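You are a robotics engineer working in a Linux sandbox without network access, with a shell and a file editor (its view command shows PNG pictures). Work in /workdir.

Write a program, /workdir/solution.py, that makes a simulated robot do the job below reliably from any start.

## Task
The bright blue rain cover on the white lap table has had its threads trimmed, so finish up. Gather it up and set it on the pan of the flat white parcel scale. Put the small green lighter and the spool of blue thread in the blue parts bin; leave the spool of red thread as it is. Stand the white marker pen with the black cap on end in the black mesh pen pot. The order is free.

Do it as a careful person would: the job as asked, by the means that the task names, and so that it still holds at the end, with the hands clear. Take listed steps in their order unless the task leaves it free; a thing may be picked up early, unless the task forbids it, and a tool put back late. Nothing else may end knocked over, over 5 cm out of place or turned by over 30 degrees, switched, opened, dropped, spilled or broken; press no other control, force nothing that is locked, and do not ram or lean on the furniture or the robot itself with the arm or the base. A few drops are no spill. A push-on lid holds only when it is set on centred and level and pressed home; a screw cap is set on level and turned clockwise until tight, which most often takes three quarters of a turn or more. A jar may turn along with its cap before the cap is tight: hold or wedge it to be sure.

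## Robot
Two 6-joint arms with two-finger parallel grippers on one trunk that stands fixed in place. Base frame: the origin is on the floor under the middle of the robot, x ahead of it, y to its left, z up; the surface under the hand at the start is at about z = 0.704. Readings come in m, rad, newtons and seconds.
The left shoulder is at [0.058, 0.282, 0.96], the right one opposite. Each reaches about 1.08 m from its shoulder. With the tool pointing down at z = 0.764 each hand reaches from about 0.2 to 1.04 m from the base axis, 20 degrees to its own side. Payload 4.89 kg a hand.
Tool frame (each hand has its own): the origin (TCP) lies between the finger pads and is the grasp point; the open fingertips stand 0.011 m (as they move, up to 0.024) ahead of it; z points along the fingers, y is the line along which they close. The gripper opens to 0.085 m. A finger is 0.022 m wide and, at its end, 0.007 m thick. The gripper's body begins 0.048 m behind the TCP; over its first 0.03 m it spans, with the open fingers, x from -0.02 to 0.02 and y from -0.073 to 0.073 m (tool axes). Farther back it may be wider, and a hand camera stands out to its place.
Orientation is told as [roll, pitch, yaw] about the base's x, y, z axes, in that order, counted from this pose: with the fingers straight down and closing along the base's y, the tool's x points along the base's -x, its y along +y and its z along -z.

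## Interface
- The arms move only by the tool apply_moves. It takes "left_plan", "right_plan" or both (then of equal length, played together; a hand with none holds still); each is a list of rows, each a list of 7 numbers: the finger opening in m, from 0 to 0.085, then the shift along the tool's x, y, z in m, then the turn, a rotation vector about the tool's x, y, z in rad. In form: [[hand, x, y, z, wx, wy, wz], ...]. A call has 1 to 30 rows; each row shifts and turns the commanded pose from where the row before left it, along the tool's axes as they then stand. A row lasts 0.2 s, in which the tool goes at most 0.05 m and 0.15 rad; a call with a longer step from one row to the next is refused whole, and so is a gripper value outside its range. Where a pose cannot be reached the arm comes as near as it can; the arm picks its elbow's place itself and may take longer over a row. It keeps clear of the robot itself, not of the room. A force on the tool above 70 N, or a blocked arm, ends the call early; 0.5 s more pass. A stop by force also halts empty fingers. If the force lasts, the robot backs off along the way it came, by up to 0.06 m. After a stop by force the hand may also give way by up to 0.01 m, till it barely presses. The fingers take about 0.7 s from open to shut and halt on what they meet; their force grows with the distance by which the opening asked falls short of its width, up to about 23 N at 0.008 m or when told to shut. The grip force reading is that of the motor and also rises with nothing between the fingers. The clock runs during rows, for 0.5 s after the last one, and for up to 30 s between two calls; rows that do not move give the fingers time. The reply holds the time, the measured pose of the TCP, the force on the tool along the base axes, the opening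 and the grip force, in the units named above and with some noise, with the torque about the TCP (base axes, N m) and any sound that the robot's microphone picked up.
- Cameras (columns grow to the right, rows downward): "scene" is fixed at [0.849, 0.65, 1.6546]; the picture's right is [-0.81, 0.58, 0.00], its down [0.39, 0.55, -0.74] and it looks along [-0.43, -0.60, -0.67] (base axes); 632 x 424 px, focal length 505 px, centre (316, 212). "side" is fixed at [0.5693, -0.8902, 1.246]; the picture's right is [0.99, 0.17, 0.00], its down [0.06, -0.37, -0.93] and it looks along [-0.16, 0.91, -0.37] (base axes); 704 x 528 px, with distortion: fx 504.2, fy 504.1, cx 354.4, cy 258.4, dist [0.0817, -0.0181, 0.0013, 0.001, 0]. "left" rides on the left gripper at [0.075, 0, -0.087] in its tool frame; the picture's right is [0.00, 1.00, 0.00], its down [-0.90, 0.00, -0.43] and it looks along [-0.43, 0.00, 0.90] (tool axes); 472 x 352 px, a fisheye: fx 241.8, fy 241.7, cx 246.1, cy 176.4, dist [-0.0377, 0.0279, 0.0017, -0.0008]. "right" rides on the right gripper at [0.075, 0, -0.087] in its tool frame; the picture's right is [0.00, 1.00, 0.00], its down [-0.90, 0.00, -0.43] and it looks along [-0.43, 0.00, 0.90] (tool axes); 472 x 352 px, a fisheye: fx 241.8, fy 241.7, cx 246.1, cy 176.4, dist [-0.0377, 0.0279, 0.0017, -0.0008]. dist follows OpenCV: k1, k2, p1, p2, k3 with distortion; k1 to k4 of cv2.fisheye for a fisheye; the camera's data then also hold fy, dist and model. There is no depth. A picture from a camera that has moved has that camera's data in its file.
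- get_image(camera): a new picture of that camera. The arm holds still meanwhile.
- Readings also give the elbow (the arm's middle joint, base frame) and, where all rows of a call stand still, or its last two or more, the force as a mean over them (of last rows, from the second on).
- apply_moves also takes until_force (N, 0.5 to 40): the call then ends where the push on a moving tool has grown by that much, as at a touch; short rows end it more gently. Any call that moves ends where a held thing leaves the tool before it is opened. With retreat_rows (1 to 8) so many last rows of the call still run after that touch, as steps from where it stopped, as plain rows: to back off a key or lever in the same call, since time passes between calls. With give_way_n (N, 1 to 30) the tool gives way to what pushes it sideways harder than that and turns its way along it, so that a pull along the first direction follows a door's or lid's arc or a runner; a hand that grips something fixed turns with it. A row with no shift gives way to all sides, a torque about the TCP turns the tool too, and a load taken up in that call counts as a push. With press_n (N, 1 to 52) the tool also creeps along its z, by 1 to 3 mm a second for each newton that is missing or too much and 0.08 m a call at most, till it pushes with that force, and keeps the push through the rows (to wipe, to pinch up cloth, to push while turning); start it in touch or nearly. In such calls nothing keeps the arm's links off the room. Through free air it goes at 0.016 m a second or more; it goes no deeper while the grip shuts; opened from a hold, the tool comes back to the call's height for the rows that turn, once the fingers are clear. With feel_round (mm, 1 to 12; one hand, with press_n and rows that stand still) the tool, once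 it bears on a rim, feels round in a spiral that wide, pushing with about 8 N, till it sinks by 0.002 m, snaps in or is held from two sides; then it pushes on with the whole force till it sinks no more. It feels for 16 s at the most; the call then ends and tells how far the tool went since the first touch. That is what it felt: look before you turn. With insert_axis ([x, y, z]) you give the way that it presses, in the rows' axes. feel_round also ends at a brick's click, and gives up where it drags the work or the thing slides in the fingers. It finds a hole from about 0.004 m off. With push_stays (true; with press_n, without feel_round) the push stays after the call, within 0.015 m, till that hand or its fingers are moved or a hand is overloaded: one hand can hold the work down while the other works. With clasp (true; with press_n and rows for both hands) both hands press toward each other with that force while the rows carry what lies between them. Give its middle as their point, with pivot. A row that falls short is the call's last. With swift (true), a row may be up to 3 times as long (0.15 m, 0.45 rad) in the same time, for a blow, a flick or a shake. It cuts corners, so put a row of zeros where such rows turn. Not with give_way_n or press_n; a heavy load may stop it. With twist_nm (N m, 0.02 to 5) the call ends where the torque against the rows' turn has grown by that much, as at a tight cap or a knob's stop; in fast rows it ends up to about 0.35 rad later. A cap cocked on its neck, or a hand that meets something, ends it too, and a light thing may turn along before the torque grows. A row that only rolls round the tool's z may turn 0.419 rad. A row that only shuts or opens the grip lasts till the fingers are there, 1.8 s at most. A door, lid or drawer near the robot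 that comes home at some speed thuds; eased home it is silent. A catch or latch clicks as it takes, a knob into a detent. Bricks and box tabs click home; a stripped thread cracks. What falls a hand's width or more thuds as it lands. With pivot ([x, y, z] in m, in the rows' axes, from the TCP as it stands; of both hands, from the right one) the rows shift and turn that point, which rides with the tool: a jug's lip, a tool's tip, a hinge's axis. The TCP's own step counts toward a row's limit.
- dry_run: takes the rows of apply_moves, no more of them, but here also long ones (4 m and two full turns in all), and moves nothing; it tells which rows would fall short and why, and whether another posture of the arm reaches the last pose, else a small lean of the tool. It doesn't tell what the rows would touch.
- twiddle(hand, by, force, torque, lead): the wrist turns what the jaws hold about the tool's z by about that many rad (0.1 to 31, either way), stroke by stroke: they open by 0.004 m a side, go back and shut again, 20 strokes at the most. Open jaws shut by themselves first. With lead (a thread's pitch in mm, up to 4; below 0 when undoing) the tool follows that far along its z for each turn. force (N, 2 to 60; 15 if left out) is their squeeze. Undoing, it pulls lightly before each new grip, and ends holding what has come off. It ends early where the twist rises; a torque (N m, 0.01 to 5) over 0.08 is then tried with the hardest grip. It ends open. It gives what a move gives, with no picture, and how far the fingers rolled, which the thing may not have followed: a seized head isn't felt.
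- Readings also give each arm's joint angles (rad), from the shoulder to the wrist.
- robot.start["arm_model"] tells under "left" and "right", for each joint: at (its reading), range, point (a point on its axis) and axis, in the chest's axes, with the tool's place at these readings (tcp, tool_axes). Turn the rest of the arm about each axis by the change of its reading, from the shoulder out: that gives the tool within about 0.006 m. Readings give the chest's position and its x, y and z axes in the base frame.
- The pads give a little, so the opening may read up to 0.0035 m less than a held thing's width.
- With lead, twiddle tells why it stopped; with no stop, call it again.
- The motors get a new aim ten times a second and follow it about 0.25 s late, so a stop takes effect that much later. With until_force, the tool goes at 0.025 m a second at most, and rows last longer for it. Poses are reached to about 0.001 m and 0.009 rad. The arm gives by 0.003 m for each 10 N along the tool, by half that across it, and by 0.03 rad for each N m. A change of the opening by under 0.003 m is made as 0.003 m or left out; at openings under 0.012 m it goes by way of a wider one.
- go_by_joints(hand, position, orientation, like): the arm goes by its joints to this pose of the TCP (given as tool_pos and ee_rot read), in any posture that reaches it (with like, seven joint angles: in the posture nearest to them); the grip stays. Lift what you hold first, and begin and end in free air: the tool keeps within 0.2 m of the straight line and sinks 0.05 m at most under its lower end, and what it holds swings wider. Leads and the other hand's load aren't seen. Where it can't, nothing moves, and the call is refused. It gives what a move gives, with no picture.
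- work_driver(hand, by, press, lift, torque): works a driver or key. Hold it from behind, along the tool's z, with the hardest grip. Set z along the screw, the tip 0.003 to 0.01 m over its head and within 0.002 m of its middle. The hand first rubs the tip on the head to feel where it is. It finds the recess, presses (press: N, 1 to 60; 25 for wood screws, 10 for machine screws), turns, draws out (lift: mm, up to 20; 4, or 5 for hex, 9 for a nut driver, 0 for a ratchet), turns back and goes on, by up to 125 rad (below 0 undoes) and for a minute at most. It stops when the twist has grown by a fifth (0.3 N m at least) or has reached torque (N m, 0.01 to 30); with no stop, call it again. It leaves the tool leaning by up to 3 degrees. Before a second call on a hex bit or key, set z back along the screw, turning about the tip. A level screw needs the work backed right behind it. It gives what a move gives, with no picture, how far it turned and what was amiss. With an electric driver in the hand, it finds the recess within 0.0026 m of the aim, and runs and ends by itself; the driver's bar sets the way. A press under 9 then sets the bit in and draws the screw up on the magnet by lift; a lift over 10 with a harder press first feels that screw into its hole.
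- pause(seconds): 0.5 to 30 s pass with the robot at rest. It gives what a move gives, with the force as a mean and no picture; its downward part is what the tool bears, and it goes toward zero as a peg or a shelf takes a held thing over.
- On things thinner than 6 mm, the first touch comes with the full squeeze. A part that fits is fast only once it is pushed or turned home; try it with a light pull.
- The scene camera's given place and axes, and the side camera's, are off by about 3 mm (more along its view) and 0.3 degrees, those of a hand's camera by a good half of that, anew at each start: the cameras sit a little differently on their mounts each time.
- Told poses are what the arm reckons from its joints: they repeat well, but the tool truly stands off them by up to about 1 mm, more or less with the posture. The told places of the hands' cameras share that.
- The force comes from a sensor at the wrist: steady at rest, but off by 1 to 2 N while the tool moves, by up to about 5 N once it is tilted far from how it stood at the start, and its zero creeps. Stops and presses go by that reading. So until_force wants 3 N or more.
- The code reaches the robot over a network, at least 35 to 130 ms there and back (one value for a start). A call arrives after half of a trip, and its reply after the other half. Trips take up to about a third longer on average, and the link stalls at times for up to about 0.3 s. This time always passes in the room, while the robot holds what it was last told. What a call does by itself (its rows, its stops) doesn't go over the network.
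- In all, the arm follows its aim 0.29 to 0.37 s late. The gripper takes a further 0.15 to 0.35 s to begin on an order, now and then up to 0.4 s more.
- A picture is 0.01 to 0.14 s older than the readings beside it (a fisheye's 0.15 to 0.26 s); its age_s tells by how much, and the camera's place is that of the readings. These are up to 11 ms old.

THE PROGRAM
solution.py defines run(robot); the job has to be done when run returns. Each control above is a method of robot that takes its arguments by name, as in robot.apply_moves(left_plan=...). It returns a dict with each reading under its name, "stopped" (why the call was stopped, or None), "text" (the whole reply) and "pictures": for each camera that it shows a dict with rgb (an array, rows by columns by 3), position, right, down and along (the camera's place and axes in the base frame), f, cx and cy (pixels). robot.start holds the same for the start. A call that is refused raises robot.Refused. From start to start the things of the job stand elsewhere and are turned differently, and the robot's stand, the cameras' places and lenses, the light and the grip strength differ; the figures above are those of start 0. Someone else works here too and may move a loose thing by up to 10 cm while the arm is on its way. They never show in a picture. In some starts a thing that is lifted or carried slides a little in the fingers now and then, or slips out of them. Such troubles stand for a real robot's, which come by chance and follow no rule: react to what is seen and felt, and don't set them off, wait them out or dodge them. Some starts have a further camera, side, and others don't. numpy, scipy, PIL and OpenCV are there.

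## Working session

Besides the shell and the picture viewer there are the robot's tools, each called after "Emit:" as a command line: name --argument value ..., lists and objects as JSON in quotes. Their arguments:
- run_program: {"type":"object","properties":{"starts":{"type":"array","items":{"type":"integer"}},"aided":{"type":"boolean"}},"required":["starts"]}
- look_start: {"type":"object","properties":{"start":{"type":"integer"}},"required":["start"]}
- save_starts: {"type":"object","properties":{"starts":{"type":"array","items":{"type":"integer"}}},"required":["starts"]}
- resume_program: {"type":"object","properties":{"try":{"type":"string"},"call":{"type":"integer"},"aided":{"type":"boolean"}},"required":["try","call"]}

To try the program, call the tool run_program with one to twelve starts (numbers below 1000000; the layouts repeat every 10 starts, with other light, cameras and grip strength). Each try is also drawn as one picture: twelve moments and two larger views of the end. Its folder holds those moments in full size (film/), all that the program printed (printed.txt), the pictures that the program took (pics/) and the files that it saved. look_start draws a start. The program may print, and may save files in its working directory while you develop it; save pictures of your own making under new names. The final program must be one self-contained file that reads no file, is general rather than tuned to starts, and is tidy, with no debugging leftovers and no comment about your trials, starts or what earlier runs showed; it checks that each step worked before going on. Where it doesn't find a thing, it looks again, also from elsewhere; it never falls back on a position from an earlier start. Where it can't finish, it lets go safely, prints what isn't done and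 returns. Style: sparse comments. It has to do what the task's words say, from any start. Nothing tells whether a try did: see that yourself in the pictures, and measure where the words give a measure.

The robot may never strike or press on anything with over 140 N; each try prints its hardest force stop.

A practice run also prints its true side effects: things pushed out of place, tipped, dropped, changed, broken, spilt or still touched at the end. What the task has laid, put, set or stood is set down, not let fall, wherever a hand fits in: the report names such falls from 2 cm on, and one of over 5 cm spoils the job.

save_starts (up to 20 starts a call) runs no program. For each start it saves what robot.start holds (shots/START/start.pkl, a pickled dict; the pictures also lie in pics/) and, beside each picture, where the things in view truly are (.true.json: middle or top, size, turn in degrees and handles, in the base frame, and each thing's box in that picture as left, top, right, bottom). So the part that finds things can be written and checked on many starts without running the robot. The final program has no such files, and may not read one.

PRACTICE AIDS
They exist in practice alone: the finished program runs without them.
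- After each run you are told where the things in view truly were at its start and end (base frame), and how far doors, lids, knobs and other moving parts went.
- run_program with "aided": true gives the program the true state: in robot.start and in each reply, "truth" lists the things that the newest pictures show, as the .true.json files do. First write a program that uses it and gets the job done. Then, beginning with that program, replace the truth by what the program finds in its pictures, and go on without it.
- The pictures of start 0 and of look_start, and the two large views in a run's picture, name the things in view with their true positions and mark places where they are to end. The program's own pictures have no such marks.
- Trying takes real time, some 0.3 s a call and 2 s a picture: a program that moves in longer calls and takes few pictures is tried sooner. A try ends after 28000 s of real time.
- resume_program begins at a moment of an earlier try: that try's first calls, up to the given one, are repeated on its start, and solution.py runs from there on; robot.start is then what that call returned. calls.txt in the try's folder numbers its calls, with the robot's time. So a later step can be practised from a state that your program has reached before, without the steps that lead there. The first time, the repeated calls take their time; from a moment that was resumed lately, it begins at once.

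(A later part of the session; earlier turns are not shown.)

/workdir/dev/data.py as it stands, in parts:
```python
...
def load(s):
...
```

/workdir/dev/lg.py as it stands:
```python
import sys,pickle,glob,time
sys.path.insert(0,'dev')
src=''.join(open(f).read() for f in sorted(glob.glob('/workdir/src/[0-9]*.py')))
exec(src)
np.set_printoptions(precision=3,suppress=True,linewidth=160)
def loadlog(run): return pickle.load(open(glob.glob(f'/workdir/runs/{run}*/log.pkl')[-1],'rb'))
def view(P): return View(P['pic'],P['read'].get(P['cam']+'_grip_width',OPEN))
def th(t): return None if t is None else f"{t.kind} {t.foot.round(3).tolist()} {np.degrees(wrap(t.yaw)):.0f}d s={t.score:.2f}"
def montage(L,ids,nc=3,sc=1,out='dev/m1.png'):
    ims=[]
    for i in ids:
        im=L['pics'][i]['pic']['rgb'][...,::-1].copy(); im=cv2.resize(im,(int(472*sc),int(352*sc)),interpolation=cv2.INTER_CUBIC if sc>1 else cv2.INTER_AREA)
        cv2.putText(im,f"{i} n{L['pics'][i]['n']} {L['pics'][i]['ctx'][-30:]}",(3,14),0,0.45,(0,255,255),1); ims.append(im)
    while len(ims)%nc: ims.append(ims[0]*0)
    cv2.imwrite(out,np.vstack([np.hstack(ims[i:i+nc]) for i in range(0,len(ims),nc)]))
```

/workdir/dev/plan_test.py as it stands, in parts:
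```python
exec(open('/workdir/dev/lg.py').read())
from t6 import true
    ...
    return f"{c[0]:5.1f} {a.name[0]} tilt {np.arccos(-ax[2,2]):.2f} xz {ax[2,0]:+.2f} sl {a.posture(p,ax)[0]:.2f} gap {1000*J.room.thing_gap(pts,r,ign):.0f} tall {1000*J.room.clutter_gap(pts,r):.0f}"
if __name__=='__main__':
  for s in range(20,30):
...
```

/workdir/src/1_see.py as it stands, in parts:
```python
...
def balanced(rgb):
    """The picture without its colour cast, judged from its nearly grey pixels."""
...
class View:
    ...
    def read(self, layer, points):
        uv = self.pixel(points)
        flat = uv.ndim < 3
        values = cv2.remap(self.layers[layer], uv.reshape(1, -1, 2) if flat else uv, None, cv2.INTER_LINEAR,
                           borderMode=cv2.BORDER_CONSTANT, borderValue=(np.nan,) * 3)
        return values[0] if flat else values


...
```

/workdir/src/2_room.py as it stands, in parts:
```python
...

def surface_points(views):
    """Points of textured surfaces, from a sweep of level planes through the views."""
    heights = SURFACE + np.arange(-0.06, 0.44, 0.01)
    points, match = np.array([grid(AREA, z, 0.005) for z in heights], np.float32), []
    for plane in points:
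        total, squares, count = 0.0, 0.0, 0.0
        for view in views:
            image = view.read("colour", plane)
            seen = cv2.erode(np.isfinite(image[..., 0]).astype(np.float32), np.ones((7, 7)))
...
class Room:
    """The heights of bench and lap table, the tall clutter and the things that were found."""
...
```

Emit:
run_program --starts '[31,32,34,37]' --aided true

```text
start 31: the program ran to its end; ended at 293 s after 155 calls; force stops 0; side effects: none; picture: runs/008_start31/film.png
truly, at the start (base frame, m): marker pen middle [0.38, -0.305, 0.709], turned -108.0 degrees; pen pot middle [0.272, -0.41, 0.749], turned -47.0 degrees; thread spool middle [0.49, 0.333, 0.721], turned 127.0 degrees; parts bin middle [0.326, 0.391, 0.762], turned 6.0 degrees; thread lighter middle [0.303, 0.174, 0.706], turned 90.0 degrees; bright blue rain cover middle [0.894, 0.033, 0.96], its own corners (two of the hem, then the upper outer ends) [[0.809, 0.119, 0.967], [0.803, -0.018, 0.959], [0.954, -0.12, 0.971], [0.999, 0.147, 0.959]], the middle of its top edge [0.983, 0.017, 0.953], 90% lying open; parcel scale pan top [0.388, -0.03, 0.718], turned -90.0 degrees; bottle cap middle [0.558, -0.458, 0.891], turned 110.0 degrees; lap table middle [0.852, -0.051, 0.931], turned -90.0 degrees
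truly, at the end (base frame, m): marker pen middle [0.272, -0.408, 0.771], turned 147.0 degrees; pen pot middle [0.272, -0.41, 0.749], turned -47.0 degrees; thread spool middle [0.29, 0.434, 0.725], turned 29.0 degrees; parts bin middle [0.326, 0.391, 0.763], turned 6.0 degrees; thread lighter middle [0.316, 0.345, 0.71], turned 51.0 degrees; bright blue rain cover middle [0.384, -0.044, 0.747], its own corners (two of the hem, then the upper outer ends) [[0.33, 0.025, 0.726], [0.355, 0.005, 0.721], [0.346, -0.078, 0.718], [0.4, -0.077, 0.718]], the middle of its top edge [0.443, -0.093, 0.794], 34% lying open; parcel scale pan top [0.388, -0.03, 0.718], turned -90.0 degrees; bottle cap middle [0.558, -0.458, 0.891], turned 110.0 degrees
truly, parts that move: parcel scale tare button slides from 0 (shut) to 2 (open) mm: -0 at the start, -0 to -0 on the way, -0 at the end; long power strip switch turns from -11 (shut) to 11 (open) degrees: 11 at the start, 11 to 11 on the way, 11 at the end; left folding leg turns from 0 (shut) to 96 (open) degrees: -0 at the start, -0 to -0 on the way, 0 at the end; right folding leg turns from 0 (shut) to 96 (open) degrees: -0 at the start, -0 to -0 on the way, -0 at the end
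t=161.9 /is_in_bin:spool True
[87] t=170.2 /stand_marker/locate:pot/spot:pot pot [0.27, -0.408, 0.698] 0d s=0.85
[90] t=172.9 /stand_marker/pick:marker/locate:marker/spot:marker marker [0.385, -0.304, 0.698] -109d s=0.76
[91] t=172.9 /stand_marker/pick:marker/approach:marker/first_workable right p=[0.401, -0.256, 0.722] z=[-0.15, -0.45, -0.88] x=[0.28, 0.83, -0.48] cost=3.8
[97] t=184.9 /stand_marker/pick:marker/approach:marker/locate:marker/spot:marker marker [0.383, -0.305, 0.698] -109d s=0.77
[98] t=184.9 /stand_marker/pick:marker/approach:marker/first_workable right p=[0.4, -0.257, 0.722] z=[-0.15, -0.45, -0.88] x=[0.28, 0.83, -0.48] cost=3.8
[101] t=191.4 /stand_marker/pick:marker/approach:marker marker [0.377, -0.313, 0.698] -109d s=0.77
   [103] t=196.1 stop: stopped in row 13 (right hand): the force on the tool changed by as much as [0.3953, -0.2646, 0.7236] [0.9, -1.0, 2.0] 0.05
[106] t=200.6 /stand_marker/pick:marker w=0.0168
[109] t=204.6 /stand_marker/locate:pot/spot:pot pot [0.272, -0.408, 0.698] 0d s=0.81
[110] t=204.6 /stand_marker/first_workable right p=[0.288, -0.417, 0.825] z=[-0.76, 0.44, -0.48] x=[-0.41, 0.24, 0.88] cost=0.5
   [113] t=215.2 stop: stopped in row 30 (right hand): the force on the tool changed by as much as [0.2878, -0.417, 0.8156] [-0.2, -0.2, 3.8] 0.0168
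[114] t=217.0 /stand_marker/let_go [0.2878, -0.417, 0.8157]
[122] t=229.1 /marker_stands/spot:pot pot [0.27, -0.408, 0.698] 0d s=0.73
[122] t=229.1 /marker_stands True
[125] t=232.8 /weigh_cover/locate:scale/spot:scale scale [0.372, -0.03, 0.698] -0d s=0.85
[125] t=232.8 /weigh_cover/pinch_cover/find_cover [0.901, 0.039, 0.959] n=1755
[127] t=238.1 /weigh_cover/pinch_cover/first_workable left p=[0.895, 0.04, 0.961] z=[0.29, -0.05, -0.96] x=[-0.94, 0.17, -0.3] cost=2.6
[130] t=243.0 /weigh_cover/pinch_cover/find_cover [0.903, 0.038, 0.959] n=1825
   [132] t=247.8 stop: stopped in row 12 (left hand): the force on the tool changed by as much as  [0.8866, 0.0418, 0.9637] [-0.1, 0.9, 0.2] 0.0853
[143] t=265.0 /weigh_cover/spot:scale None
   [146] TRUE bright blue rain cover: [0.387, -0.029, 0.777] -> [0.383, -0.035, 0.743] tilt None
   [147] TRUE bright blue rain cover: [0.383, -0.035, 0.743] -> [0.387, -0.041, 0.744] tilt None
[147] t=276.0 /weigh_cover/let_go [0.39, -0.0303, 0.7659]
   [148] TRUE bright blue rain cover: [0.387, -0.041, 0.744] -> [0.384, -0.044, 0.747] tilt None
DEV cover 0.019709079088808742 0.969551282051282 624
[154] t=287.3 /cover_on_pan True
All done.

start 32: the program ran to its end; ended at 333 s after 188 calls; force stops 0; side effects: none; picture: runs/008_start32/film.png
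truly, at the start (base frame, m): marker pen middle [0.291, -0.248, 0.709], turned 121.0 degrees; pen pot middle [0.278, -0.386, 0.749], turned -44.0 degrees; thread spool middle [0.333, 0.101, 0.721], turned -167.0 degrees; parts bin middle [0.295, 0.328, 0.763], turned 53.0 degrees; thread lighter middle [0.256, 0.138, 0.706], turned -21.0 degrees; bright blue rain cover middle [0.844, -0.017, 0.96], its own corners (two of the hem, then the upper outer ends) [[0.759, 0.07, 0.967], [0.753, -0.068, 0.959], [0.904, -0.17, 0.971], [0.949, 0.097, 0.959]], the middle of its top edge [0.933, -0.033, 0.953], 90% lying open; parcel scale pan top [0.338, -0.08, 0.718], turned -90.0 degrees; bottle cap middle [0.508, -0.508, 0.891], turned 110.0 degrees; parcel scale tare button middle [0.234, -0.135, 0.719], slid to -0.0 (shut 0.0, open 0.002); parcel scale middle [0.32, -0.08, 0.709], turned -90.0 degrees; mains cord middle [0.541, 0.256, 0.708]; water bottle middle [0.508, -0.508, 0.799], turned 110.0 degrees; thread spool middle [0.35, -0.52, 0.721], turned -90.0 degrees; USB connector middle [0.548, 0.372, 0.703], turned 91.0 degrees; USB charger middle [0.536, 0.496, 0.748], turned -95.0 degrees; white extension plug middle [0.54, 0.538, 0.73], turned -95.0 degrees
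truly, at the end (base frame, m): marker pen middle [0.268, -0.382, 0.771], turned 63.0 degrees; pen pot middle [0.278, -0.386, 0.749], turned -44.0 degrees; thread spool middle [0.342, 0.293, 0.725], turned 142.0 degrees; parts bin middle [0.295, 0.328, 0.763], turned 53.0 degrees; thread lighter middle [0.263, 0.333, 0.71], turned 2.0 degrees; bright blue rain cover middle [0.343, -0.092, 0.747], its own corners (two of the hem, then the upper outer ends) [[0.265, -0.071, 0.725], [0.295, -0.126, 0.72], [0.348, -0.13, 0.718], [0.413, -0.114, 0.718]], the middle of its top edge [0.412, -0.061, 0.787], 33% lying open; parcel scale pan top [0.338, -0.08, 0.718], turned -90.0 degrees; bottle cap middle [0.508, -0.508, 0.891], turned 110.0 degrees
truly, parts that move: parcel scale tare button slides from 0 (shut) to 2 (open) mm: -0 at the start, -0 to -0 on the way, -0 at the end; left folding leg turns from 0 (shut) to 96 (open) degrees: -0 at the start, -0 to -0 on the way, -0 at the end; right folding leg turns from 0 (shut) to 96 (open) degrees: -0 at the start, -0 to -0 on the way, -0 at the end
rad; no clear posture reaches the
   [154] dry: left hand would fall short: row 17, 18, 19, 20, 21, 22, 23, 24, 25 (row 17: the arm would meet the other arm; short by 0.016 m and 0.297 rad; no clear posture reaches the
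   [155] dry: left hand would fall short: row 17, 18, 19, 20, 21, 22, 23, 24, 25 (row 17: the arm would meet the other arm; short by 0.009 m and 0.122 rad; no clear posture reaches the
   [156] dry: left hand would fall short: row 17, 18, 19, 20, 21, 22, 23, 24, 25 (row 17: the arm would meet the other arm; short by 0.012 m and 0.175 rad; no clear posture reaches the
   [157] dry: left hand would fall short: row 17, 18, 19, 20, 21, 22, 23, 24, 25 (row 17: the arm would meet the other arm; short by 0.012 m and 0.175 rad; no clear posture reaches the
   [158] dry: left hand would fall short: row 17, 18, 19, 20, 21, 22, 23, 24, 25 (row 17: the arm would meet the other arm; short by 0.008 m and 0.157 rad; no clear posture reaches the
   [159] dry: left hand would fall short: row 17, 18, 19, 20, 21, 22, 23, 24, 25 (row 17: the arm would meet the other arm; short by 0.015 m and 0.297 rad; no clear posture reaches the
   [160] dry: left hand would fall short: row 17, 18, 19, 20, 21, 22, 23, 24, 25 (row 17: the arm would meet the other arm; short by 0.004 m and 0.087 rad; no clear posture reaches the
   [161] dry: left hand would fall short: row 17, 18, 19, 20, 21, 22, 23, 24, 25 (row 17: the arm would meet the other arm; short by 0.021 m and 0.314 rad; no clear posture reaches the
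[162] t=278.5 /stand_marker/pick:marker/approach:marker/first_workable right p=[0.32, -0.287, 0.722] z=[-0.11, 0.16, -0.98] x=[0.55, -0.81, -0.2] cost=27.3
[165] t=285.4 /stand_marker/pick:marker/approach:marker marker [0.295, -0.243, 0.7] 123d s=0.81
   [167] t=290.2 stop: stopped in row 13 (right hand): the force on the tool changed by as much as [0.3214, -0.2829, 0.722] [1.1, -0.9, 1.5] 0.0508
[170] t=295.0 /stand_marker/pick:marker w=0.0168
[174] t=303.8 /stand_marker/locate:pot/spot:pot pot [0.272, -0.384, 0.7] 0d s=0.79
[175] t=303.8 /stand_marker/first_workable right p=[0.281, -0.399, 0.822] z=[-0.49, 0.85, -0.19] x=[-0.1, 0.17, 0.98] cost=0.7
   [178] t=314.8 stop: stopped in row 30 (right hand): the force on the tool changed by as much as [0.2803, -0.4004, 0.8168] [1.2, -1.4, 0.5] 0.0168
[179] t=316.6 /stand_marker/let_go [0.2803, -0.4005, 0.8168]
[187] t=328.4 /marker_stands/spot:pot pot [0.274, -0.382, 0.7] 0d s=0.67
[187] t=328.4 /marker_stands True
All done.

start 34: the program ran to its end; ended at 404 s after 239 calls; force stops 0; side effects: none; picture: runs/008_start34/film.png
truly, at the start (base frame, m): marker pen middle [0.359, -0.058, 0.709], turned -100.0 degrees; pen pot middle [0.359, -0.216, 0.749], turned 153.0 degrees; thread spool middle [0.675, 0.373, 0.721], turned -43.0 degrees; parts bin middle [0.873, 0.337, 0.762], turned -38.0 degrees; thread lighter middle [0.685, 0.254, 0.706], turned -152.0 degrees; bright blue rain cover middle [0.938, -0.255, 0.96], its own corners (two of the hem, then the upper outer ends) [[0.939, -0.134, 0.967], [0.838, -0.227, 0.959], [0.872, -0.406, 0.971], [1.093, -0.249, 0.959]], the middle of its top edge [0.99, -0.33, 0.953], 90% lying open; parcel scale pan top [0.536, 0.058, 0.718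], turned -135.0 degrees; bottle cap middle [0.354, -0.365, 0.891], turned 65.0 degrees; lap table middle [0.849, -0.285, 0.931], turned -135.0 degrees
truly, at the end (base frame, m): marker pen middle [0.362, -0.213, 0.771], turned -65.0 degrees; pen pot middle [0.359, -0.216, 0.749], turned 153.0 degrees; thread spool middle [0.838, 0.312, 0.725], turned -102.0 degrees; parts bin middle [0.873, 0.337, 0.763], turned -38.0 degrees; thread lighter middle [0.869, 0.357, 0.71], turned 98.0 degrees; bright blue rain cover middle [0.542, 0.05, 0.745], its own corners (two of the hem, then the upper outer ends) [[0.458, 0.072, 0.725], [0.543, -0.022, 0.721], [0.554, 0.003, 0.718], [0.617, 0.064, 0.72]], the middle of its top edge [0.62, 0.07, 0.782], 32% lying open; parcel scale pan top [0.536, 0.058, 0.718], turned -135.0 degrees; scouring sponge middle [0.792, -0.507, 0.963]
truly, parts that move: parcel scale tare button slides from 0 (shut) to 2 (open) mm: -0 at the start, -0 to -0 on the way, -0 at the end; right folding leg turns from 0 (shut) to 96 (open) degrees: -0 at the start, -0 to -0 on the way, -0 at the end; left folding leg turns from 0 (shut) to 96 (open) degrees: -0 at the start, -0 to -0 on the way, 0 at the end
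t pot [0.36, -0.214, 0.7] 0d s=0.71
[194] t=322.7 /stand_marker/locate:pot/refresh:pot/spot:red spool spool [0.236, -0.26, 0.7] 0d s=0.86
   [195] dry: left hand would fall short: row 9, 10 (row 9: the arm would meet the robot's body; short by 0.022 m and 0.0 rad; no clear posture reaches the last pose from here; it does
   [196] dry: left hand would fall short: row 9, 10 (row 9: the arm would meet the robot's body; short by 0.023 m and 0.0 rad; no clear posture reaches the last pose from here; it does
[197] t=322.7 /stand_marker/first_workable left p=[0.351, -0.198, 0.825] z=[0.47, -0.81, -0.34] x=[-0.17, 0.29, -0.94] cost=0.6
   [200] t=334.1 stop: stopped in row 30 (left hand): the force on the tool changed by as much as  [0.3501, -0.1974, 0.8207] [-1.6, 3.3, -2.8] 0.0168
[201] t=335.9 /stand_marker/let_go [0.35, -0.1974, 0.8208]
Retreating: the left hand did not arrive: out of reach
[210] t=353.5 /marker_stands/spot:pot pot [0.36, -0.216, 0.7] 0d s=0.65
[210] t=353.5 /marker_stands True
[214] t=361.9 /put_in_bin:lighter/locate:bin/spot:bin bin [0.872, 0.336, 0.7] -128d s=0.98
[217] t=365.0 /put_in_bin:lighter/pick:lighter/locate:lighter/spot:lighter lighter [0.661, 0.249, 0.7] 158d s=0.96
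[218] t=365.0 /put_in_bin:lighter/pick:lighter/approach:lighter/first_workable left p=[0.661, 0.249, 0.721] z=[0.0, 0.0, -1.0] x=[-0.93, 0.37, 0.0] cost=12.5
[221] t=368.3 /put_in_bin:lighter/pick:lighter/approach:lighter lighter [0.66, 0.25, 0.7] 158d s=0.96
   [223] t=373.1 stop: stopped in row 14 (left hand): the force on the tool changed by as much as  [0.6606, 0.2502, 0.7206] [0.1, 0.3, 2.4] 0.0503
[226] t=377.7 /put_in_bin:lighter/pick:lighter w=0.0242
[227] t=377.7 /put_in_bin:lighter/approach:bin/first_workable left p=[0.869, 0.358, 0.743] z=[-0.02, 0.29, -0.96] x=[-0.13, 0.95, 0.29] cost=9.3
[231] t=383.4 /put_in_bin:lighter/approach:bin bin [0.87, 0.338, 0.7] -128d s=0.98
   [232] TRUE thread lighter: [0.87, 0.357, 0.873] -> [0.869, 0.356, 0.732] tilt 163
   [233] TRUE thread lighter: [0.869, 0.356, 0.732] -> [0.869, 0.356, 0.721] tilt 163
   [233] t=392.0 stop: stopped in row 5 (left hand): the force on the tool changed by as much as w [0.8683, 0.3585, 0.7424] [0.4, -0.1, 3.0] 0.0242
   [234] TRUE thread lighter: [0.869, 0.356, 0.721] -> [0.869, 0.357, 0.71] tilt 180
[234] t=393.6 /put_in_bin:lighter/let_go [0.8683, 0.3585, 0.7424]
[238] t=399.9 /is_in_bin:lighter/spot:bin bin [0.871, 0.337, 0.7] -127d s=0.98
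[238] t=399.9 /is_in_bin:lighter True
All done.

start 37: the program ran to its end; ended at 287 s after 172 calls; force stops 0; side effects: none; picture: runs/008_start37/film.png
truly, at the start (base frame, m): marker pen middle [0.277, -0.141, 0.709], turned 76.0 degrees; pen pot middle [0.477, -0.153, 0.749], turned -103.0 degrees; thread spool middle [0.75, 0.348, 0.721], turned 37.0 degrees; parts bin middle [0.934, 0.401, 0.762], turned 169.0 degrees; thread lighter middle [0.815, 0.119, 0.706], turned 45.0 degrees; bright blue rain cover middle [1.009, -0.255, 0.96], its own corners (two of the hem, then the upper outer ends) [[1.01, -0.134, 0.967], [0.909, -0.227, 0.959], [0.943, -0.406, 0.971], [1.164, -0.249, 0.959]], the middle of its top edge [1.061, -0.33, 0.953], 90% lying open; parcel scale pan top [0.607, 0.058, 0.718], turned -135.0 degrees; bottle cap middle [0.424, -0.365, 0.891], turned 65.0 degrees; water bottle middle [0.424, -0.365, 0.799], turned 65.0 degrees; parcel scale tare button middle [0.494, 0.093, 0.719], slid to -0.0 (shut 0.0, open 0.002); parcel scale middle [0.594, 0.071, 0.709], turned -135.0 degrees; lap table middle [0.92, -0.285, 0.931], turned -135.0 degrees
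truly, at the end (base frame, m): marker pen middle [0.479, -0.157, 0.771], turned -10.0 degrees; pen pot middle [0.477, -0.153, 0.749], turned -103.0 degrees; thread spool middle [0.937, 0.355, 0.725], turned 80.0 degrees; parts bin middle [0.934, 0.401, 0.763], turned 169.0 degrees; thread lighter middle [0.935, 0.446, 0.71], turned -57.0 degrees; bright blue rain cover middle [0.611, 0.047, 0.748], its own corners (two of the hem, then the upper outer ends) [[0.533, 0.064, 0.771], [0.596, -0.024, 0.748], [0.584, 0.009, 0.718], [0.652, 0.092, 0.718]], the middle of its top edge [0.696, 0.061, 0.758], 31% lying open; parcel scale pan top [0.607, 0.058, 0.718], turned -135.0 degrees; scouring sponge middle [0.863, -0.507, 0.963]
truly, parts that move: parcel scale tare button slides from 0 (shut) to 2 (open) mm: -0 at the start, -0 to -0 on the way, -0 at the end; left folding leg turns from 0 (shut) to 96 (open) degrees: -0 at the start, -0 to -0 on the way, 0 at the end; right folding leg turns from 0 (shut) to 96 (open) degrees: -0 at the start, -0 to -0 on the way, -0 at the end; long power strip switch turns from -11 (shut) to 11 (open) degrees: 11 at the start, 11 to 11 on the way, 11 at the end
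nds/spot:pot pot [0.476, -0.154, 0.701] 0d s=0.68
[112] t=182.5 /marker_stands True
[115] t=185.4 /weigh_cover/locate:scale/spot:scale scale [0.595, 0.071, 0.701] -45d s=0.84
[115] t=185.4 /weigh_cover/pinch_cover/find_cover [1.018, -0.254, 0.965] n=1732
[116] t=185.4 /weigh_cover/pinch_cover/first_workable right p=[1.01, -0.246, 0.969] z=[0.43, -0.36, -0.83] x=[-0.63, 0.53, -0.56] cost=5.0
[119] t=190.0 /weigh_cover/pinch_cover/find_cover [1.021, -0.259, 0.965] n=1860
   [121] t=194.7 stop: stopped in row 12 (right hand): the force on the tool changed by as much as [0.997, -0.2347, 0.9667] [-0.8, -0.3, 1.8] 0.0851
[132] t=213.7 /weigh_cover/spot:scale None
   [135] TRUE bright blue rain cover: [0.607, 0.061, 0.776] -> [0.606, 0.048, 0.748] tilt None
[136] t=224.3 /weigh_cover/let_go [0.6072, 0.0587, 0.7695]
   [137] TRUE bright blue rain cover: [0.605, 0.046, 0.746] -> [0.611, 0.047, 0.749] tilt None
DEV cover 0.013921790169866836 0.9558011049723757 543
[143] t=235.2 /cover_on_pan True
[147] t=243.9 /put_in_bin:lighter/locate:bin/spot:bin bin [0.939, 0.399, 0.701] 78d s=0.93
[150] t=247.2 /put_in_bin:lighter/pick:lighter/locate:lighter/spot:lighter lighter [0.855, 0.204, 0.701] 42d s=0.90
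[151] t=247.2 /put_in_bin:lighter/pick:lighter/approach:lighter/first_workable left p=[0.858, 0.206, 0.723] z=[-0.15, -0.13, -0.98] x=[-0.73, -0.66, 0.2] cost=11.4
[154] t=252.0 /put_in_bin:lighter/pick:lighter/approach:lighter lighter [0.857, 0.206, 0.701] 42d s=0.96
   [156] t=256.6 stop: stopped in row 14 (left hand): the force on the tool changed by as much as  [0.8589, 0.2072, 0.7226] [-0.4, 0.5, 0.8] 0.0495
[159] t=261.0 /put_in_bin:lighter/pick:lighter w=0.024
[160] t=261.0 /put_in_bin:lighter/approach:bin/first_workable left p=[0.938, 0.432, 0.743] z=[-0.06, 0.43, -0.9] x=[-0.54, 0.75, 0.39] cost=5.9
[164] t=268.2 /put_in_bin:lighter/approach:bin bin [0.933, 0.399, 0.701] 79d s=0.97
   [165] TRUE thread lighter: [0.933, 0.446, 0.874] -> [0.933, 0.446, 0.729] tilt 16
   [166] TRUE thread lighter: [0.933, 0.446, 0.729] -> [0.934, 0.446, 0.72] tilt 16
   [166] t=276.6 stop: stopped in row 4 (left hand): the force on the tool changed by as much as w [0.9382, 0.4316, 0.7383] [0.2, -0.1, 0.2] 0.024
   [167] TRUE thread lighter: [0.934, 0.446, 0.72] -> [0.935, 0.446, 0.71] tilt 0
[167] t=278.1 /put_in_bin:lighter/let_go [0.9381, 0.4316, 0.7384]
[171] t=283.6 /is_in_bin:lighter/spot:bin bin [0.938, 0.399, 0.701] 79d s=0.94
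[171] t=283.6 /is_in_bin:lighter True
All done.
```

```bash
cd /workdir; cat > dev/tr.sh <<'E'
#!/bin/bash
# tr.sh run_glob [from] [to] : short trace
grep -v 'refresh:\|dry:\|changed by as much' /workdir/runs/$1/printed.txt | sed -e 's#/put_in_bin:#/B:#;s#/stand_marker#/M#;s#/weigh_cover#/C#;s#/first_workable#/fw#;s#/pick:[a-z]*#/pk#;s#/approach:#/ap:#;s#/locate:[a-z]*#/loc#;s#/spot:[a-z]*##;s#, #,#g' | cut -c1-170 | sed -n "${2:-1},${3:-999}p"
E
chmod +x dev/tr.sh; dev/tr.sh 008_start34 1 75; echo; dev/tr.sh 008_start37 9 24
```

```text
[22] t=20.0 /survey floor 0.7004 shelf 0.9526
      scale: scale [0.524,0.07,0.7] -45d s=0.83
      bin: bin [0.876,0.343,0.7] -128d s=0.89
      pot: pot [0.362,-0.216,0.7] 0d s=0.66
      lighter: lighter [0.679,0.252,0.7] 28d s=0.90
      spool: spool [0.674,0.372,0.7] 0d s=0.63
      red spool: spool [0.235,-0.262,0.7] 0d s=0.86
      marker: marker [0.362,-0.058,0.7] -101d s=0.78
[25] t=48.2 /B:lighter/loc bin [0.871,0.336,0.7] -127d s=0.98
[28] t=51.4 /B:lighter/pk/loc lighter [0.677,0.251,0.7] 28d s=0.97
[29] t=51.4 /B:lighter/pk/ap:lighter/fw left p=[0.659,0.241,0.721] z=[0.0,0.0,-1.0] x=[-0.88,-0.47,0.0] cost=11.1
[32] t=55.5 /B:lighter/pk/ap:lighter lighter [0.677,0.249,0.7] 28d s=0.97
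[37] t=65.3 /B:lighter/pk w=0.0242
[38] t=65.3 /B:lighter/ap:bin/fw left p=[0.826,0.313,0.749] z=[-0.29,-0.02,-0.96] x=[-0.95,0.13,0.29] cost=3.9
   [40] TRUE thread lighter: [0.685,0.254,0.796] -> [0.669,0.248,0.706] tilt 180
   [40] t=67.8 stop: stopped in row 4 (left hand): the held thing left the tool; the commanded p [0.6587,0.2402,0.8956] [-0.6,-0.3,0.1] 0.0
Retreating: the left hand did not arrive: stopped in row 4 (left hand): the held thing left the tool; the commanded pose is now the measured one
[44] t=72.2 /is_in_bin:lighter bin [0.872,0.337,0.7] -128d s=0.98
[47] t=76.7 /is_in_bin:lighter bin [0.874,0.336,0.7] -128d s=0.98
[50] t=84.2 /is_in_bin:lighter bin [0.871,0.337,0.7] -128d s=0.98
[50] t=84.2 /is_in_bin:lighter False
[53] t=88.9 /B:spool/loc bin [0.871,0.336,0.7] -127d s=0.98
[56] t=92.1 /B:spool/pk/loc spool [0.673,0.372,0.7] 0d s=0.68
[57] t=92.1 /B:spool/pk/ap:spool/fw left p=[0.673,0.372,0.721] z=[0.0,0.0,-1.0] x=[-0.97,-0.26,0.0] cost=10.0
[60] t=95.6 /B:spool/pk/ap:spool spool [0.673,0.372,0.7] 0d s=0.67
[65] t=105.1 /B:spool/pk w=0.0273
[66] t=105.1 /B:spool/ap:bin/fw left p=[0.83,0.319,0.74] z=[0.01,-0.15,-0.99] x=[-0.79,0.6,-0.1] cost=4.9
[73] t=113.4 /B:spool/ap:bin/loc bin [0.878,0.334,0.7] -129d s=0.90
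[74] t=113.4 /B:spool/ap:bin/fw left p=[0.836,0.318,0.74] z=[0.01,-0.15,-0.99] x=[-0.78,0.62,-0.1] cost=5.0
[77] t=117.4 /B:spool/ap:bin bin [0.883,0.328,0.7] -125d s=0.92
   [78] TRUE thread spool: [0.838,0.315,0.879] -> [0.838,0.315,0.736] tilt 8
   [79] TRUE thread spool: [0.838,0.315,0.736] -> [0.838,0.314,0.727] tilt 8
[80] t=127.5 /B:spool/let_go [0.8351,0.3178,0.7382]
[84] t=132.2 /is_in_bin:spool bin [0.871,0.337,0.7] -128d s=0.98
[84] t=132.2 /is_in_bin:spool True
[88] t=141.0 /M/loc pot [0.358,-0.216,0.7] 0d s=0.75
[91] t=143.7 /M/pk/loc marker [0.362,-0.054,0.7] -101d s=0.81
[93] t=149.7 /M/pk/ap:marker/fw left p=[0.372,-0.002,0.723] z=[-0.12,-0.59,-0.8] x=[-0.15,-0.78,0.61] cost=4.0
[96] t=155.6 /M/pk/ap:marker marker [0.361,-0.06,0.7] -99d s=0.81
[101] t=165.2 /M/pk w=0.0168
   [103] TRUE marker pen: [0.36,-0.058,0.8] -> [0.362,-0.06,0.709] tilt 0
   [103] t=167.0 stop: stopped in row 5 (left hand): the held thing left the tool; the commanded p [0.3754,-0.0167,0.824] [-1.9,2.7,-1.6] 0.0
Retreating: the left hand did not arrive: stopped in row 5 (left hand): the held thing left the tool; the commanded pose is now the measured one
[111] t=183.0 /marker_stands pot [0.358,-0.216,0.7] 0d s=0.76
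[114] t=185.9 /marker_stands pot [0.358,-0.216,0.7] 0d s=0.75
[114] t=185.9 /marker_stands False
[117] t=189.8 /C/loc scale [0.524,0.071,0.7] -45d s=0.83
[117] t=189.8 /C/pinch_cover/find_cover [0.949,-0.253,0.965] n=1754
[118] t=189.8 /C/pinch_cover/fw right p=[0.944,-0.249,0.966] z=[0.23,-0.19,-0.96] x=[-0.73,0.61,-0.3] cost=3.5
[121] t=194.7 /C/pinch_cover/find_cover [0.95,-0.259,0.965] n=1816
[134] t=219.4 /C scale [0.527,0.067,0.7] -44d s=0.68
   [137] TRUE bright blue rain cover: [0.536,0.06,0.773] -> [0.536,0.052,0.744] tilt None
   [138] TRUE bright blue rain cover: [0.536,0.052,0.744] -> [0.54,0.053,0.743] tilt None
[138] t=230.5 /C/let_go [0.5371,0.0577,0.7691]
   [139] TRUE bright blue rain cover: [0.54,0.053,0.743] -> [0.542,0.05,0.745] tilt None
DEV cover 0.004624551467982194 0.9680284191829485 563
[145] t=241.7 /cover_on_pan True
[149] t=250.6 /B:lighter/loc bin [0.871,0.337,0.7] -127d s=0.98
[152] t=253.6 /B:lighter/pk/loc lighter [0.662,0.25,0.7] 157d s=0.96
[153] t=253.6 /B:lighter/pk/ap:lighter/fw left p=[0.662,0.25,0.721] z=[0.0,0.0,-1.0] x=[-0.92,0.39,0.0] cost=12.2
[156] t=256.8 /B:lighter/pk/ap:lighter lighter [0.661,0.251,0.7] 157d s=0.96
   [161] t=266.1 stop: stopped in row 4 (left hand): the held thing left the tool; the commanded p [0.6603,0.251,0.8143] [-0.4,-0.2,0.5] 0.0
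Retreating: the left hand did not arrive: stopped in row 4 (left hand): the held thing left the tool; the commanded pose is now the measured one
[165] t=270.8 /is_in_bin:lighter bin [0.871,0.337,0.7] -127d s=0.98
[168] t=275.5 /is_in_bin:lighter bin [0.874,0.336,0.7] -128d s=0.98
[172] t=284.1 /is_in_bin:lighter bin [0.871,0.337,0.7] -128d s=0.98
[172] t=284.1 /is_in_bin:lighter False
[176] t=292.9 /M/loc pot [0.36,-0.216,0.7] 0d s=0.75
[179] t=295.2 /M/pk/loc marker [0.365,-0.057,0.7] -103d s=0.81
[183] t=301.1 /M/pk/ap:marker/fw left p=[0.376,-0.008,0.723] z=[-0.08,-0.33,-0.94] x=[-0.22,-0.91,0.34] cost=5.1
[186] t=307.3 /M/pk/ap:marker marker [0.364,-0.06,0.7] -102d s=0.81
[191] t=316.7 /M/pk w=0.0168
[194] t=322.7 /M/loc pot [0.36,-0.214,0.7] 0d s=0.71
[197] t=322.7 /M/fw left p=[0.351,-0.198,0.825] z=[0.47,-0.81,-0.34] x=[-0.17,0.29,-0.94] cost=0.6
[201] t=335.9 /M/let_go [0.35,-0.1974,0.8208]

[25] t=46.7 /B:lighter/loc bin [0.938,0.399,0.701] 79d s=0.93
[28] t=49.9 /B:lighter/pk/loc lighter [0.82,0.122,0.701] 44d s=0.96
[29] t=49.9 /B:lighter/pk/ap:lighter/fw left p=[0.824,0.126,0.724] z=[-0.28,-0.27,-0.92] x=[-0.66,-0.64,0.39] cost=13.2
[32] t=54.8 /B:lighter/pk/ap:lighter lighter [0.821,0.123,0.701] 45d s=0.96
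   [34] TRUE thread lighter: [0.815,0.119,0.706] -> [0.851,0.202,0.706] tilt 0
Retreating: the fingers missed the lighter
[41] t=68.7 /is_in_bin:lighter bin [0.938,0.4,0.701] 79d s=0.94
[44] t=74.6 /is_in_bin:lighter bin [0.935,0.403,0.701] 79d s=0.98
[48] t=83.4 /is_in_bin:lighter bin [0.935,0.398,0.701] 79d s=0.96
[48] t=83.4 /is_in_bin:lighter False
[51] t=87.2 /B:spool/loc bin [0.938,0.4,0.701] 79d s=0.93
[54] t=89.5 /B:spool/pk/loc None
[54] t=89.5 /B:spool/pk/loc None
[58] t=95.8 /B:spool/pk/loc spool [0.751,0.347,0.701] 0d s=0.79
[59] t=95.8 /B:spool/pk/ap:spool/fw left p=[0.753,0.351,0.724] z=[-0.08,-0.29,-0.96] x=[-0.25,-0.92,0.3] cost=14.7
[63] t=101.8 /B:spool/pk/ap:spool spool [0.75,0.347,0.701] 0d s=0.81
```

```bash
cd /workdir; dev/tr.sh 008_start32 1 62; grep -c dry: runs/008_start32/printed.txt; grep dry: runs/008_start32/printed.txt | cut -c1-130 | sed 's/row [0-9, ]*(//' | awk '{$1="";print}' | cut -c1-75 | sort | uniq -c;  echo; dev/tr.sh 008_start31 1 34
```

```text
[22] t=19.4 /survey floor 0.7002 shelf 0.9516
      scale: scale [0.319,-0.078,0.7] -0d s=0.83
      bin: bin [0.29,0.332,0.7] -37d s=0.82
      pot: pot [0.276,-0.384,0.7] 0d s=0.69
      lighter: lighter [0.259,0.139,0.7] 158d s=0.88
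      spool: spool [0.331,0.106,0.7] 0d s=0.68
      red spool: spool [0.346,-0.519,0.7] 0d s=0.87
      marker: marker [0.286,-0.247,0.7] 121d s=0.84
[25] t=47.4 /B:lighter/loc bin [0.292,0.327,0.7] -36d s=0.98
[28] t=51.2 /B:lighter/pk/loc lighter [0.263,0.135,0.7] 159d s=0.94
[30] t=57.9 /B:lighter/pk/ap:lighter/fw right p=[0.263,0.135,0.721] z=[0.0,0.0,-1.0] x=[-0.93,0.36,0.0] cost=10.6
[33] t=64.5 /B:lighter/pk/ap:lighter lighter [0.259,0.134,0.7] 159d s=0.92
[38] t=73.8 /B:lighter/pk w=0.0241
[42] t=73.8 /B:lighter/ap:bin/fw right p=[0.277,0.327,0.746] z=[-0.39,0.2,-0.9] x=[-0.92,-0.19,0.35] cost=6.8
[46] t=79.4 /B:lighter/ap:bin bin [0.291,0.325,0.7] -37d s=0.96
   [47] TRUE thread lighter: [0.266,0.33,0.882] -> [0.266,0.332,0.739] tilt 25
   [48] TRUE thread lighter: [0.266,0.332,0.739] -> [0.266,0.332,0.726] tilt 25
   [49] TRUE thread lighter: [0.266,0.332,0.726] -> [0.263,0.333,0.71] tilt 0
[49] t=89.5 /B:lighter/let_go [0.2781,0.3277,0.741]
[55] t=103.3 /is_in_bin:lighter bin [0.292,0.328,0.7] -37d s=0.98
[55] t=103.3 /is_in_bin:lighter True
[58] t=105.1 /B:spool/loc bin [0.292,0.328,0.7] -36d s=0.98
[61] t=108.7 /B:spool/pk/loc spool [0.333,0.101,0.7] 0d s=0.80
[63] t=115.1 /B:spool/pk/ap:spool/fw right p=[0.333,0.101,0.721] z=[0.0,0.0,-1.0] x=[-0.71,-0.71,0.0] cost=11.9
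[66] t=121.4 /B:spool/pk/ap:spool spool [0.331,0.097,0.7] 0d s=0.76
[71] t=130.7 /B:spool/pk w=0.0271
[72] t=130.7 /B:spool/ap:bin/fw right p=[0.34,0.292,0.74] z=[-0.0,-0.0,-1.0] x=[-0.99,0.11,0.0] cost=7.4
[76] t=135.8 /B:spool/ap:bin bin [0.291,0.326,0.7] -38d s=0.97
   [77] TRUE thread spool: [0.342,0.292,0.88] -> [0.342,0.293,0.733] tilt 1
   [78] TRUE thread spool: [0.342,0.293,0.733] -> [0.342,0.293,0.726] tilt 1
[79] t=145.8 /B:spool/let_go [0.3395,0.292,0.7354]
[84] t=158.2 /is_in_bin:spool bin [0.293,0.328,0.7] -37d s=0.98
[84] t=158.2 /is_in_bin:spool True
[88] t=166.5 /M/loc pot [0.274,-0.382,0.7] 0d s=0.80
[91] t=169.2 /M/pk/loc marker [0.287,-0.25,0.7] 122d s=0.83
[94] t=174.6 /M/pk/ap:marker/fw left p=[0.259,-0.206,0.723] z=[0.25,-0.41,-0.88] x=[-0.47,0.74,-0.48] cost=4.7
[97] t=181.8 /M/pk/ap:marker marker [0.294,-0.257,0.7] 123d s=0.79
   [102] TRUE marker pen: [0.29,-0.249,0.709] -> [0.297,-0.246,0.708] tilt 55
   [102] t=190.7 stop: stopped in row 4 (left hand): the held thing left the tool; the commanded p [0.2657,-0.213,0.8187] [2.0,0.8,0.2] 0.0
Retreating: the left hand did not arrive: stopped in row 4 (left hand): the held thing left the tool; the commanded pose is now the measured one
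[110] t=207.6 /marker_stands pot [0.272,-0.384,0.7] 0d s=0.75
[113] t=210.4 /marker_stands pot [0.272,-0.384,0.7] 0d s=0.75
[113] t=210.4 /marker_stands False
[116] t=214.4 /C/loc scale [0.317,-0.083,0.7] 0d s=0.85
[116] t=214.4 /C/pinch_cover/find_cover [0.846,-0.01,0.964] n=1732
[117] t=214.4 /C/pinch_cover/fw right p=[0.842,-0.01,0.965] z=[0.2,0.0,-0.98] x=[-0.98,0.0,-0.2] cost=2.1
[120] t=219.4 /C/pinch_cover/find_cover [0.847,-0.013,0.964] n=1761
[133] t=243.9 /C scale [0.325,-0.078,0.7] -2d s=0.66
   [136] TRUE bright blue rain cover: [0.332,-0.084,0.777] -> [0.335,-0.094,0.748] tilt None
   [137] TRUE bright blue rain cover: [0.335,-0.094,0.748] -> [0.345,-0.092,0.746] tilt None
[137] t=254.6 /C/let_go [0.3348,-0.0828,0.7682]
DEV cover 0.012732050930623346 0.9829059829059829 585
[144] t=265.6 /cover_on_pan True
[147] t=270.6 /M/loc pot [0.272,-0.384,0.7] 0d s=0.79
[150] t=273.4 /M/pk/loc marker [0.293,-0.248,0.7] 124d s=0.84
[162] t=278.5 /M/pk/ap:marker/fw right p=[0.32,-0.287,0.722] z=[-0.11,0.16,-0.98] x=[0.55,-0.81,-0.2] cost=27.3
[165] t=285.4 /M/pk/ap:marker marker [0.295,-0.243,0.7] 123d s=0.81
[170] t=295.0 /M/pk w=0.0168
[174] t=303.8 /M/loc pot [0.272,-0.384,0.7] 0d s=0.79
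[175] t=303.8 /M/fw right p=[0.281,-0.399,0.822] z=[-0.49,0.85,-0.19] x=[-0.1,0.17,0.98] cost=0.7
[179] t=316.6 /M/let_go [0.2803,-0.4005,0.8168]
[187] t=328.4 /marker_stands pot [0.274,-0.382,0.7] 0d s=0.67
14
      1  dry: left hand would fall short: row 16: the arm would meet the other arm;
     10  dry: left hand would fall short: row 17: the arm would meet the other arm;
      1  dry: right hand would fall short: row 7: the arm would meet the other arm;
      1  dry: right hand would fall short: row 8: the arm would meet the other arm;
      1  dry: right hand would fall short: row 9: the arm would meet the other arm;

[22] t=20.8 /survey floor 0.6984 shelf 0.9472
      scale: scale [0.371,-0.031,0.698] -0d s=0.83
      bin: bin [0.325,0.395,0.698] -84d s=0.88
      pot: pot [0.272,-0.41,0.698] 0d s=0.73
      lighter: lighter [0.303,0.18,0.698] 90d s=0.93
      spool: spool [0.489,0.333,0.698] 0d s=0.76
      red spool: spool [0.4,-0.471,0.698] 0d s=0.81
      marker: marker [0.382,-0.306,0.698] -109d s=0.81
[25] t=48.7 /B:lighter/loc bin [0.327,0.391,0.698] -84d s=0.98
[28] t=52.0 /B:lighter/pk/loc lighter [0.301,0.181,0.698] 89d s=0.97
[30] t=57.7 /B:lighter/pk/ap:lighter/fw right p=[0.301,0.181,0.719] z=[0.0,0.0,-1.0] x=[-0.01,-1.0,0.0] cost=10.1
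[33] t=64.6 /B:lighter/pk/ap:lighter lighter [0.303,0.183,0.698] 89d s=0.97
[38] t=73.7 /B:lighter/pk w=0.024
[39] t=73.7 /B:lighter/ap:bin/fw right p=[0.324,0.355,0.742] z=[-0.14,-0.26,-0.96] x=[-0.61,-0.74,0.29] cost=6.9
[43] t=78.8 /B:lighter/ap:bin bin [0.325,0.391,0.698] -84d s=0.94
   [44] TRUE thread lighter: [0.315,0.344,0.875] -> [0.316,0.345,0.733] tilt 17
   [45] TRUE thread lighter: [0.316,0.345,0.733] -> [0.316,0.345,0.722] tilt 17
   [46] TRUE thread lighter: [0.316,0.345,0.722] -> [0.316,0.345,0.71] tilt 0
[46] t=89.3 /B:lighter/let_go [0.3239,0.3566,0.7382]
[52] t=103.0 /is_in_bin:lighter bin [0.324,0.39,0.698] -83d s=0.98
[52] t=103.0 /is_in_bin:lighter True
[55] t=105.0 /B:spool/loc bin [0.326,0.39,0.698] -84d s=0.98
[58] t=107.7 /B:spool/pk/loc spool [0.49,0.332,0.698] 0d s=0.83
[60] t=113.1 /B:spool/pk/ap:spool/fw right p=[0.49,0.332,0.719] z=[0.0,0.0,-1.0] x=[-0.5,-0.87,0.0] cost=10.1
[64] t=121.4 /B:spool/pk/ap:spool spool [0.491,0.334,0.698] 0d s=0.82
[69] t=130.8 /B:spool/pk w=0.0272
[70] t=130.8 /B:spool/ap:bin/fw right p=[0.305,0.426,0.737] z=[-0.26,0.14,-0.96] x=[-0.74,0.61,0.29] cost=6.8
[74] t=137.8 /B:spool/ap:bin bin [0.324,0.392,0.698] -84d s=0.97
   [75] TRUE thread spool: [0.3,0.43,0.877] -> [0.301,0.429,0.735] tilt 18
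   [76] TRUE thread spool: [0.301,0.429,0.735] -> [0.301,0.429,0.728] tilt 18
   [77] TRUE thread spool: [0.301,0.429,0.728] -> [0.29,0.434,0.725] tilt 0
[77] t=147.9 /B:spool/let_go [0.3057,0.4263,0.7389]
[83] t=161.9 /is_in_bin:spool bin [0.324,0.39,0.698] -83d s=0.98
[83] t=161.9 /is_in_bin:spool True
```

```bash
cd /workdir; python3 - <<'E'
exec(open('/workdir/dev/lg.py').read())
ims=[]
for run,ns in (('008_start34',(70,73,77)),('008_start37',(25,54,58))):
    L=loadlog(run)
    for P in L['pics']:
        if P['n'] in ns:
            v=view(P); im=P['pic']['rgb'][...,::-1].copy()
            b=np.nan_to_num(v.layers['blue'],nan=0.3)
            ims.append((im,np.repeat((b*255).astype(np.uint8)[...,None],3,2)))
print(len(ims))
cv2.imwrite('dev/m1.png',cv2.resize(np.vstack([np.hstack([x[k] for x in ims[j:j+3]]) for j in (0,3) for k in (0,1)]),None,fx=0.8,fy=0.8,interpolation=cv2.INTER_AREA))
E
```

```text
6
```

View /workdir/dev/m1.png

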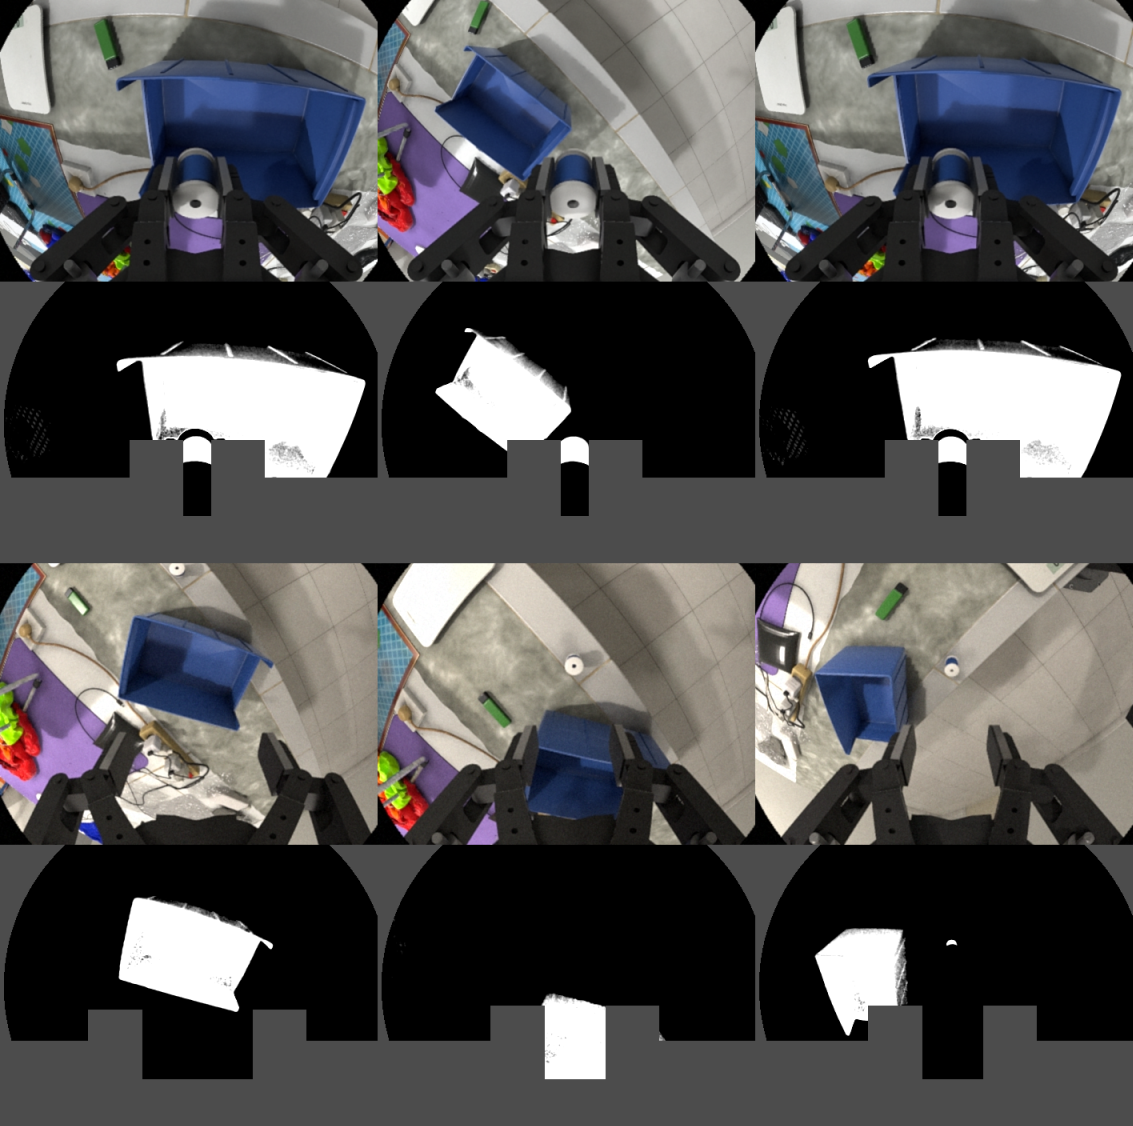

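```bash
cd /workdir; grep -n 'dry:' runs/008_start37/printed.txt | cut -c1-200; python3 - <<'E'
exec(open('/workdir/dev/lg.py').read())
for run,ns in (('008_start34',(70,73)),('008_start37',(25,54,58))):
    L=loadlog(run)
    for P in L['pics']:
        if P['n'] in ns:
            print(P['n'],P['read']['left_tool_pos'],P['read']['left_ee_rot'],P['pic']['position'])
            rgb=cv2.GaussianBlur(balanced(P['pic']['rgb']),(0,0),1.5)
            pts={70:[(250,82),(320,82),(380,92)],73:[(180,85),(205,105)],25:[(250,68),(300,85)]}.get(P['n'],[])
            for u,v in pts:
                r,g,b=rgb[v,u]; print('   ',rgb[v,u],(b-g)/(b+10),(g-r)/(b+10))
E
```

```text
70 [0.8301, 0.319, 0.8904] [-0.108, -0.096, -0.646] [0.77  0.376 0.97 ]
    [ 67.815  76.488 101.101] 0.22153595 0.07806808
    [63.292 70.564 91.274] 0.20449442 0.07181215
    [55.432 62.768 81.734] 0.20674726 0.079979606
73 [0.8422, 0.4751, 1.0305] [-0.005, 0.004, 0.061] [0.767 0.471 1.118]
    [64.681 69.52  80.349] 0.11985602 0.053559642
    [59.604 64.753 76.368] 0.13448682 0.05960969
25 [0.8932, 0.4006, 1.0287] [0.004, -0.099, 0.134] [0.811 0.389 1.108]
    [61.011 63.523 60.81 ] -0.038306158 0.03547006
    [58.443 58.12  59.394] 0.018345721 -0.0046518333
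54 [0.7637, 0.3466, 0.9353] [0.009, 0.049, 0.089] [0.693 0.339 1.026]
58 [0.7432, 0.2605, 1.001] [0.002, -0.241, 1.48] [0.735 0.167 1.068]
```

```bash
cd /workdir; cat > dev/hm.py <<'E'
exec(open('/workdir/dev/lg.py').read())
import os
def hm(run):
    L=loadlog(run); V=[view(P) for P in L['pics'][:14]]
    fn=f'/tmp/sp_{run}.npy'
    if not os.path.exists(fn) or 'FRESH' in os.environ: np.save(fn,surface_points(V))
    X=np.load(fn); g=globals(); f0=g['surface_points']; g['surface_points']=lambda v:X
    R=Room(V); g['surface_points']=f0
    top=((R.field<0).sum(2)*0.01+R.floor)[30:135,10:180]; top=np.kron(top,np.ones((2,2)))
    im=cv2.applyColorMap((np.clip((top-0.62)/0.5,0,1)*255).astype(np.uint8),cv2.COLORMAP_JET)*(top>0.72)[...,None].astype(np.uint8)
    for t in L['start']['truth']:
        c=t.get('centre',t.get('top'))
        if t['name'] in('bottle cap','parts bin','pen pot','parcel scale pan'): cv2.circle(im,(int((c[1]+.85)/.005),int((c[0]-.15)/.005)),7,(255,255,255))
    im=im[::-1,::-1].copy(); cv2.putText(im,f'{run} {R.floor:.4f} {R.shelf:.4f}',(3,12),0,0.4,(255,255,255)); im[:,0]=255; im[0]=255
    return im
if __name__=='__main__':
    ims=[hm(r) for r in sys.argv[1:]]
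    while len(ims)%4: ims.append(ims[0]*0)
    cv2.imwrite('dev/m1.png',np.vstack([np.hstack(ims[i:i+4]) for i in range(0,len(ims),4)]))
E
python3 dev/hm.py 008_start31 008_start32 008_start34 008_start37
```

```text
(no output)
```

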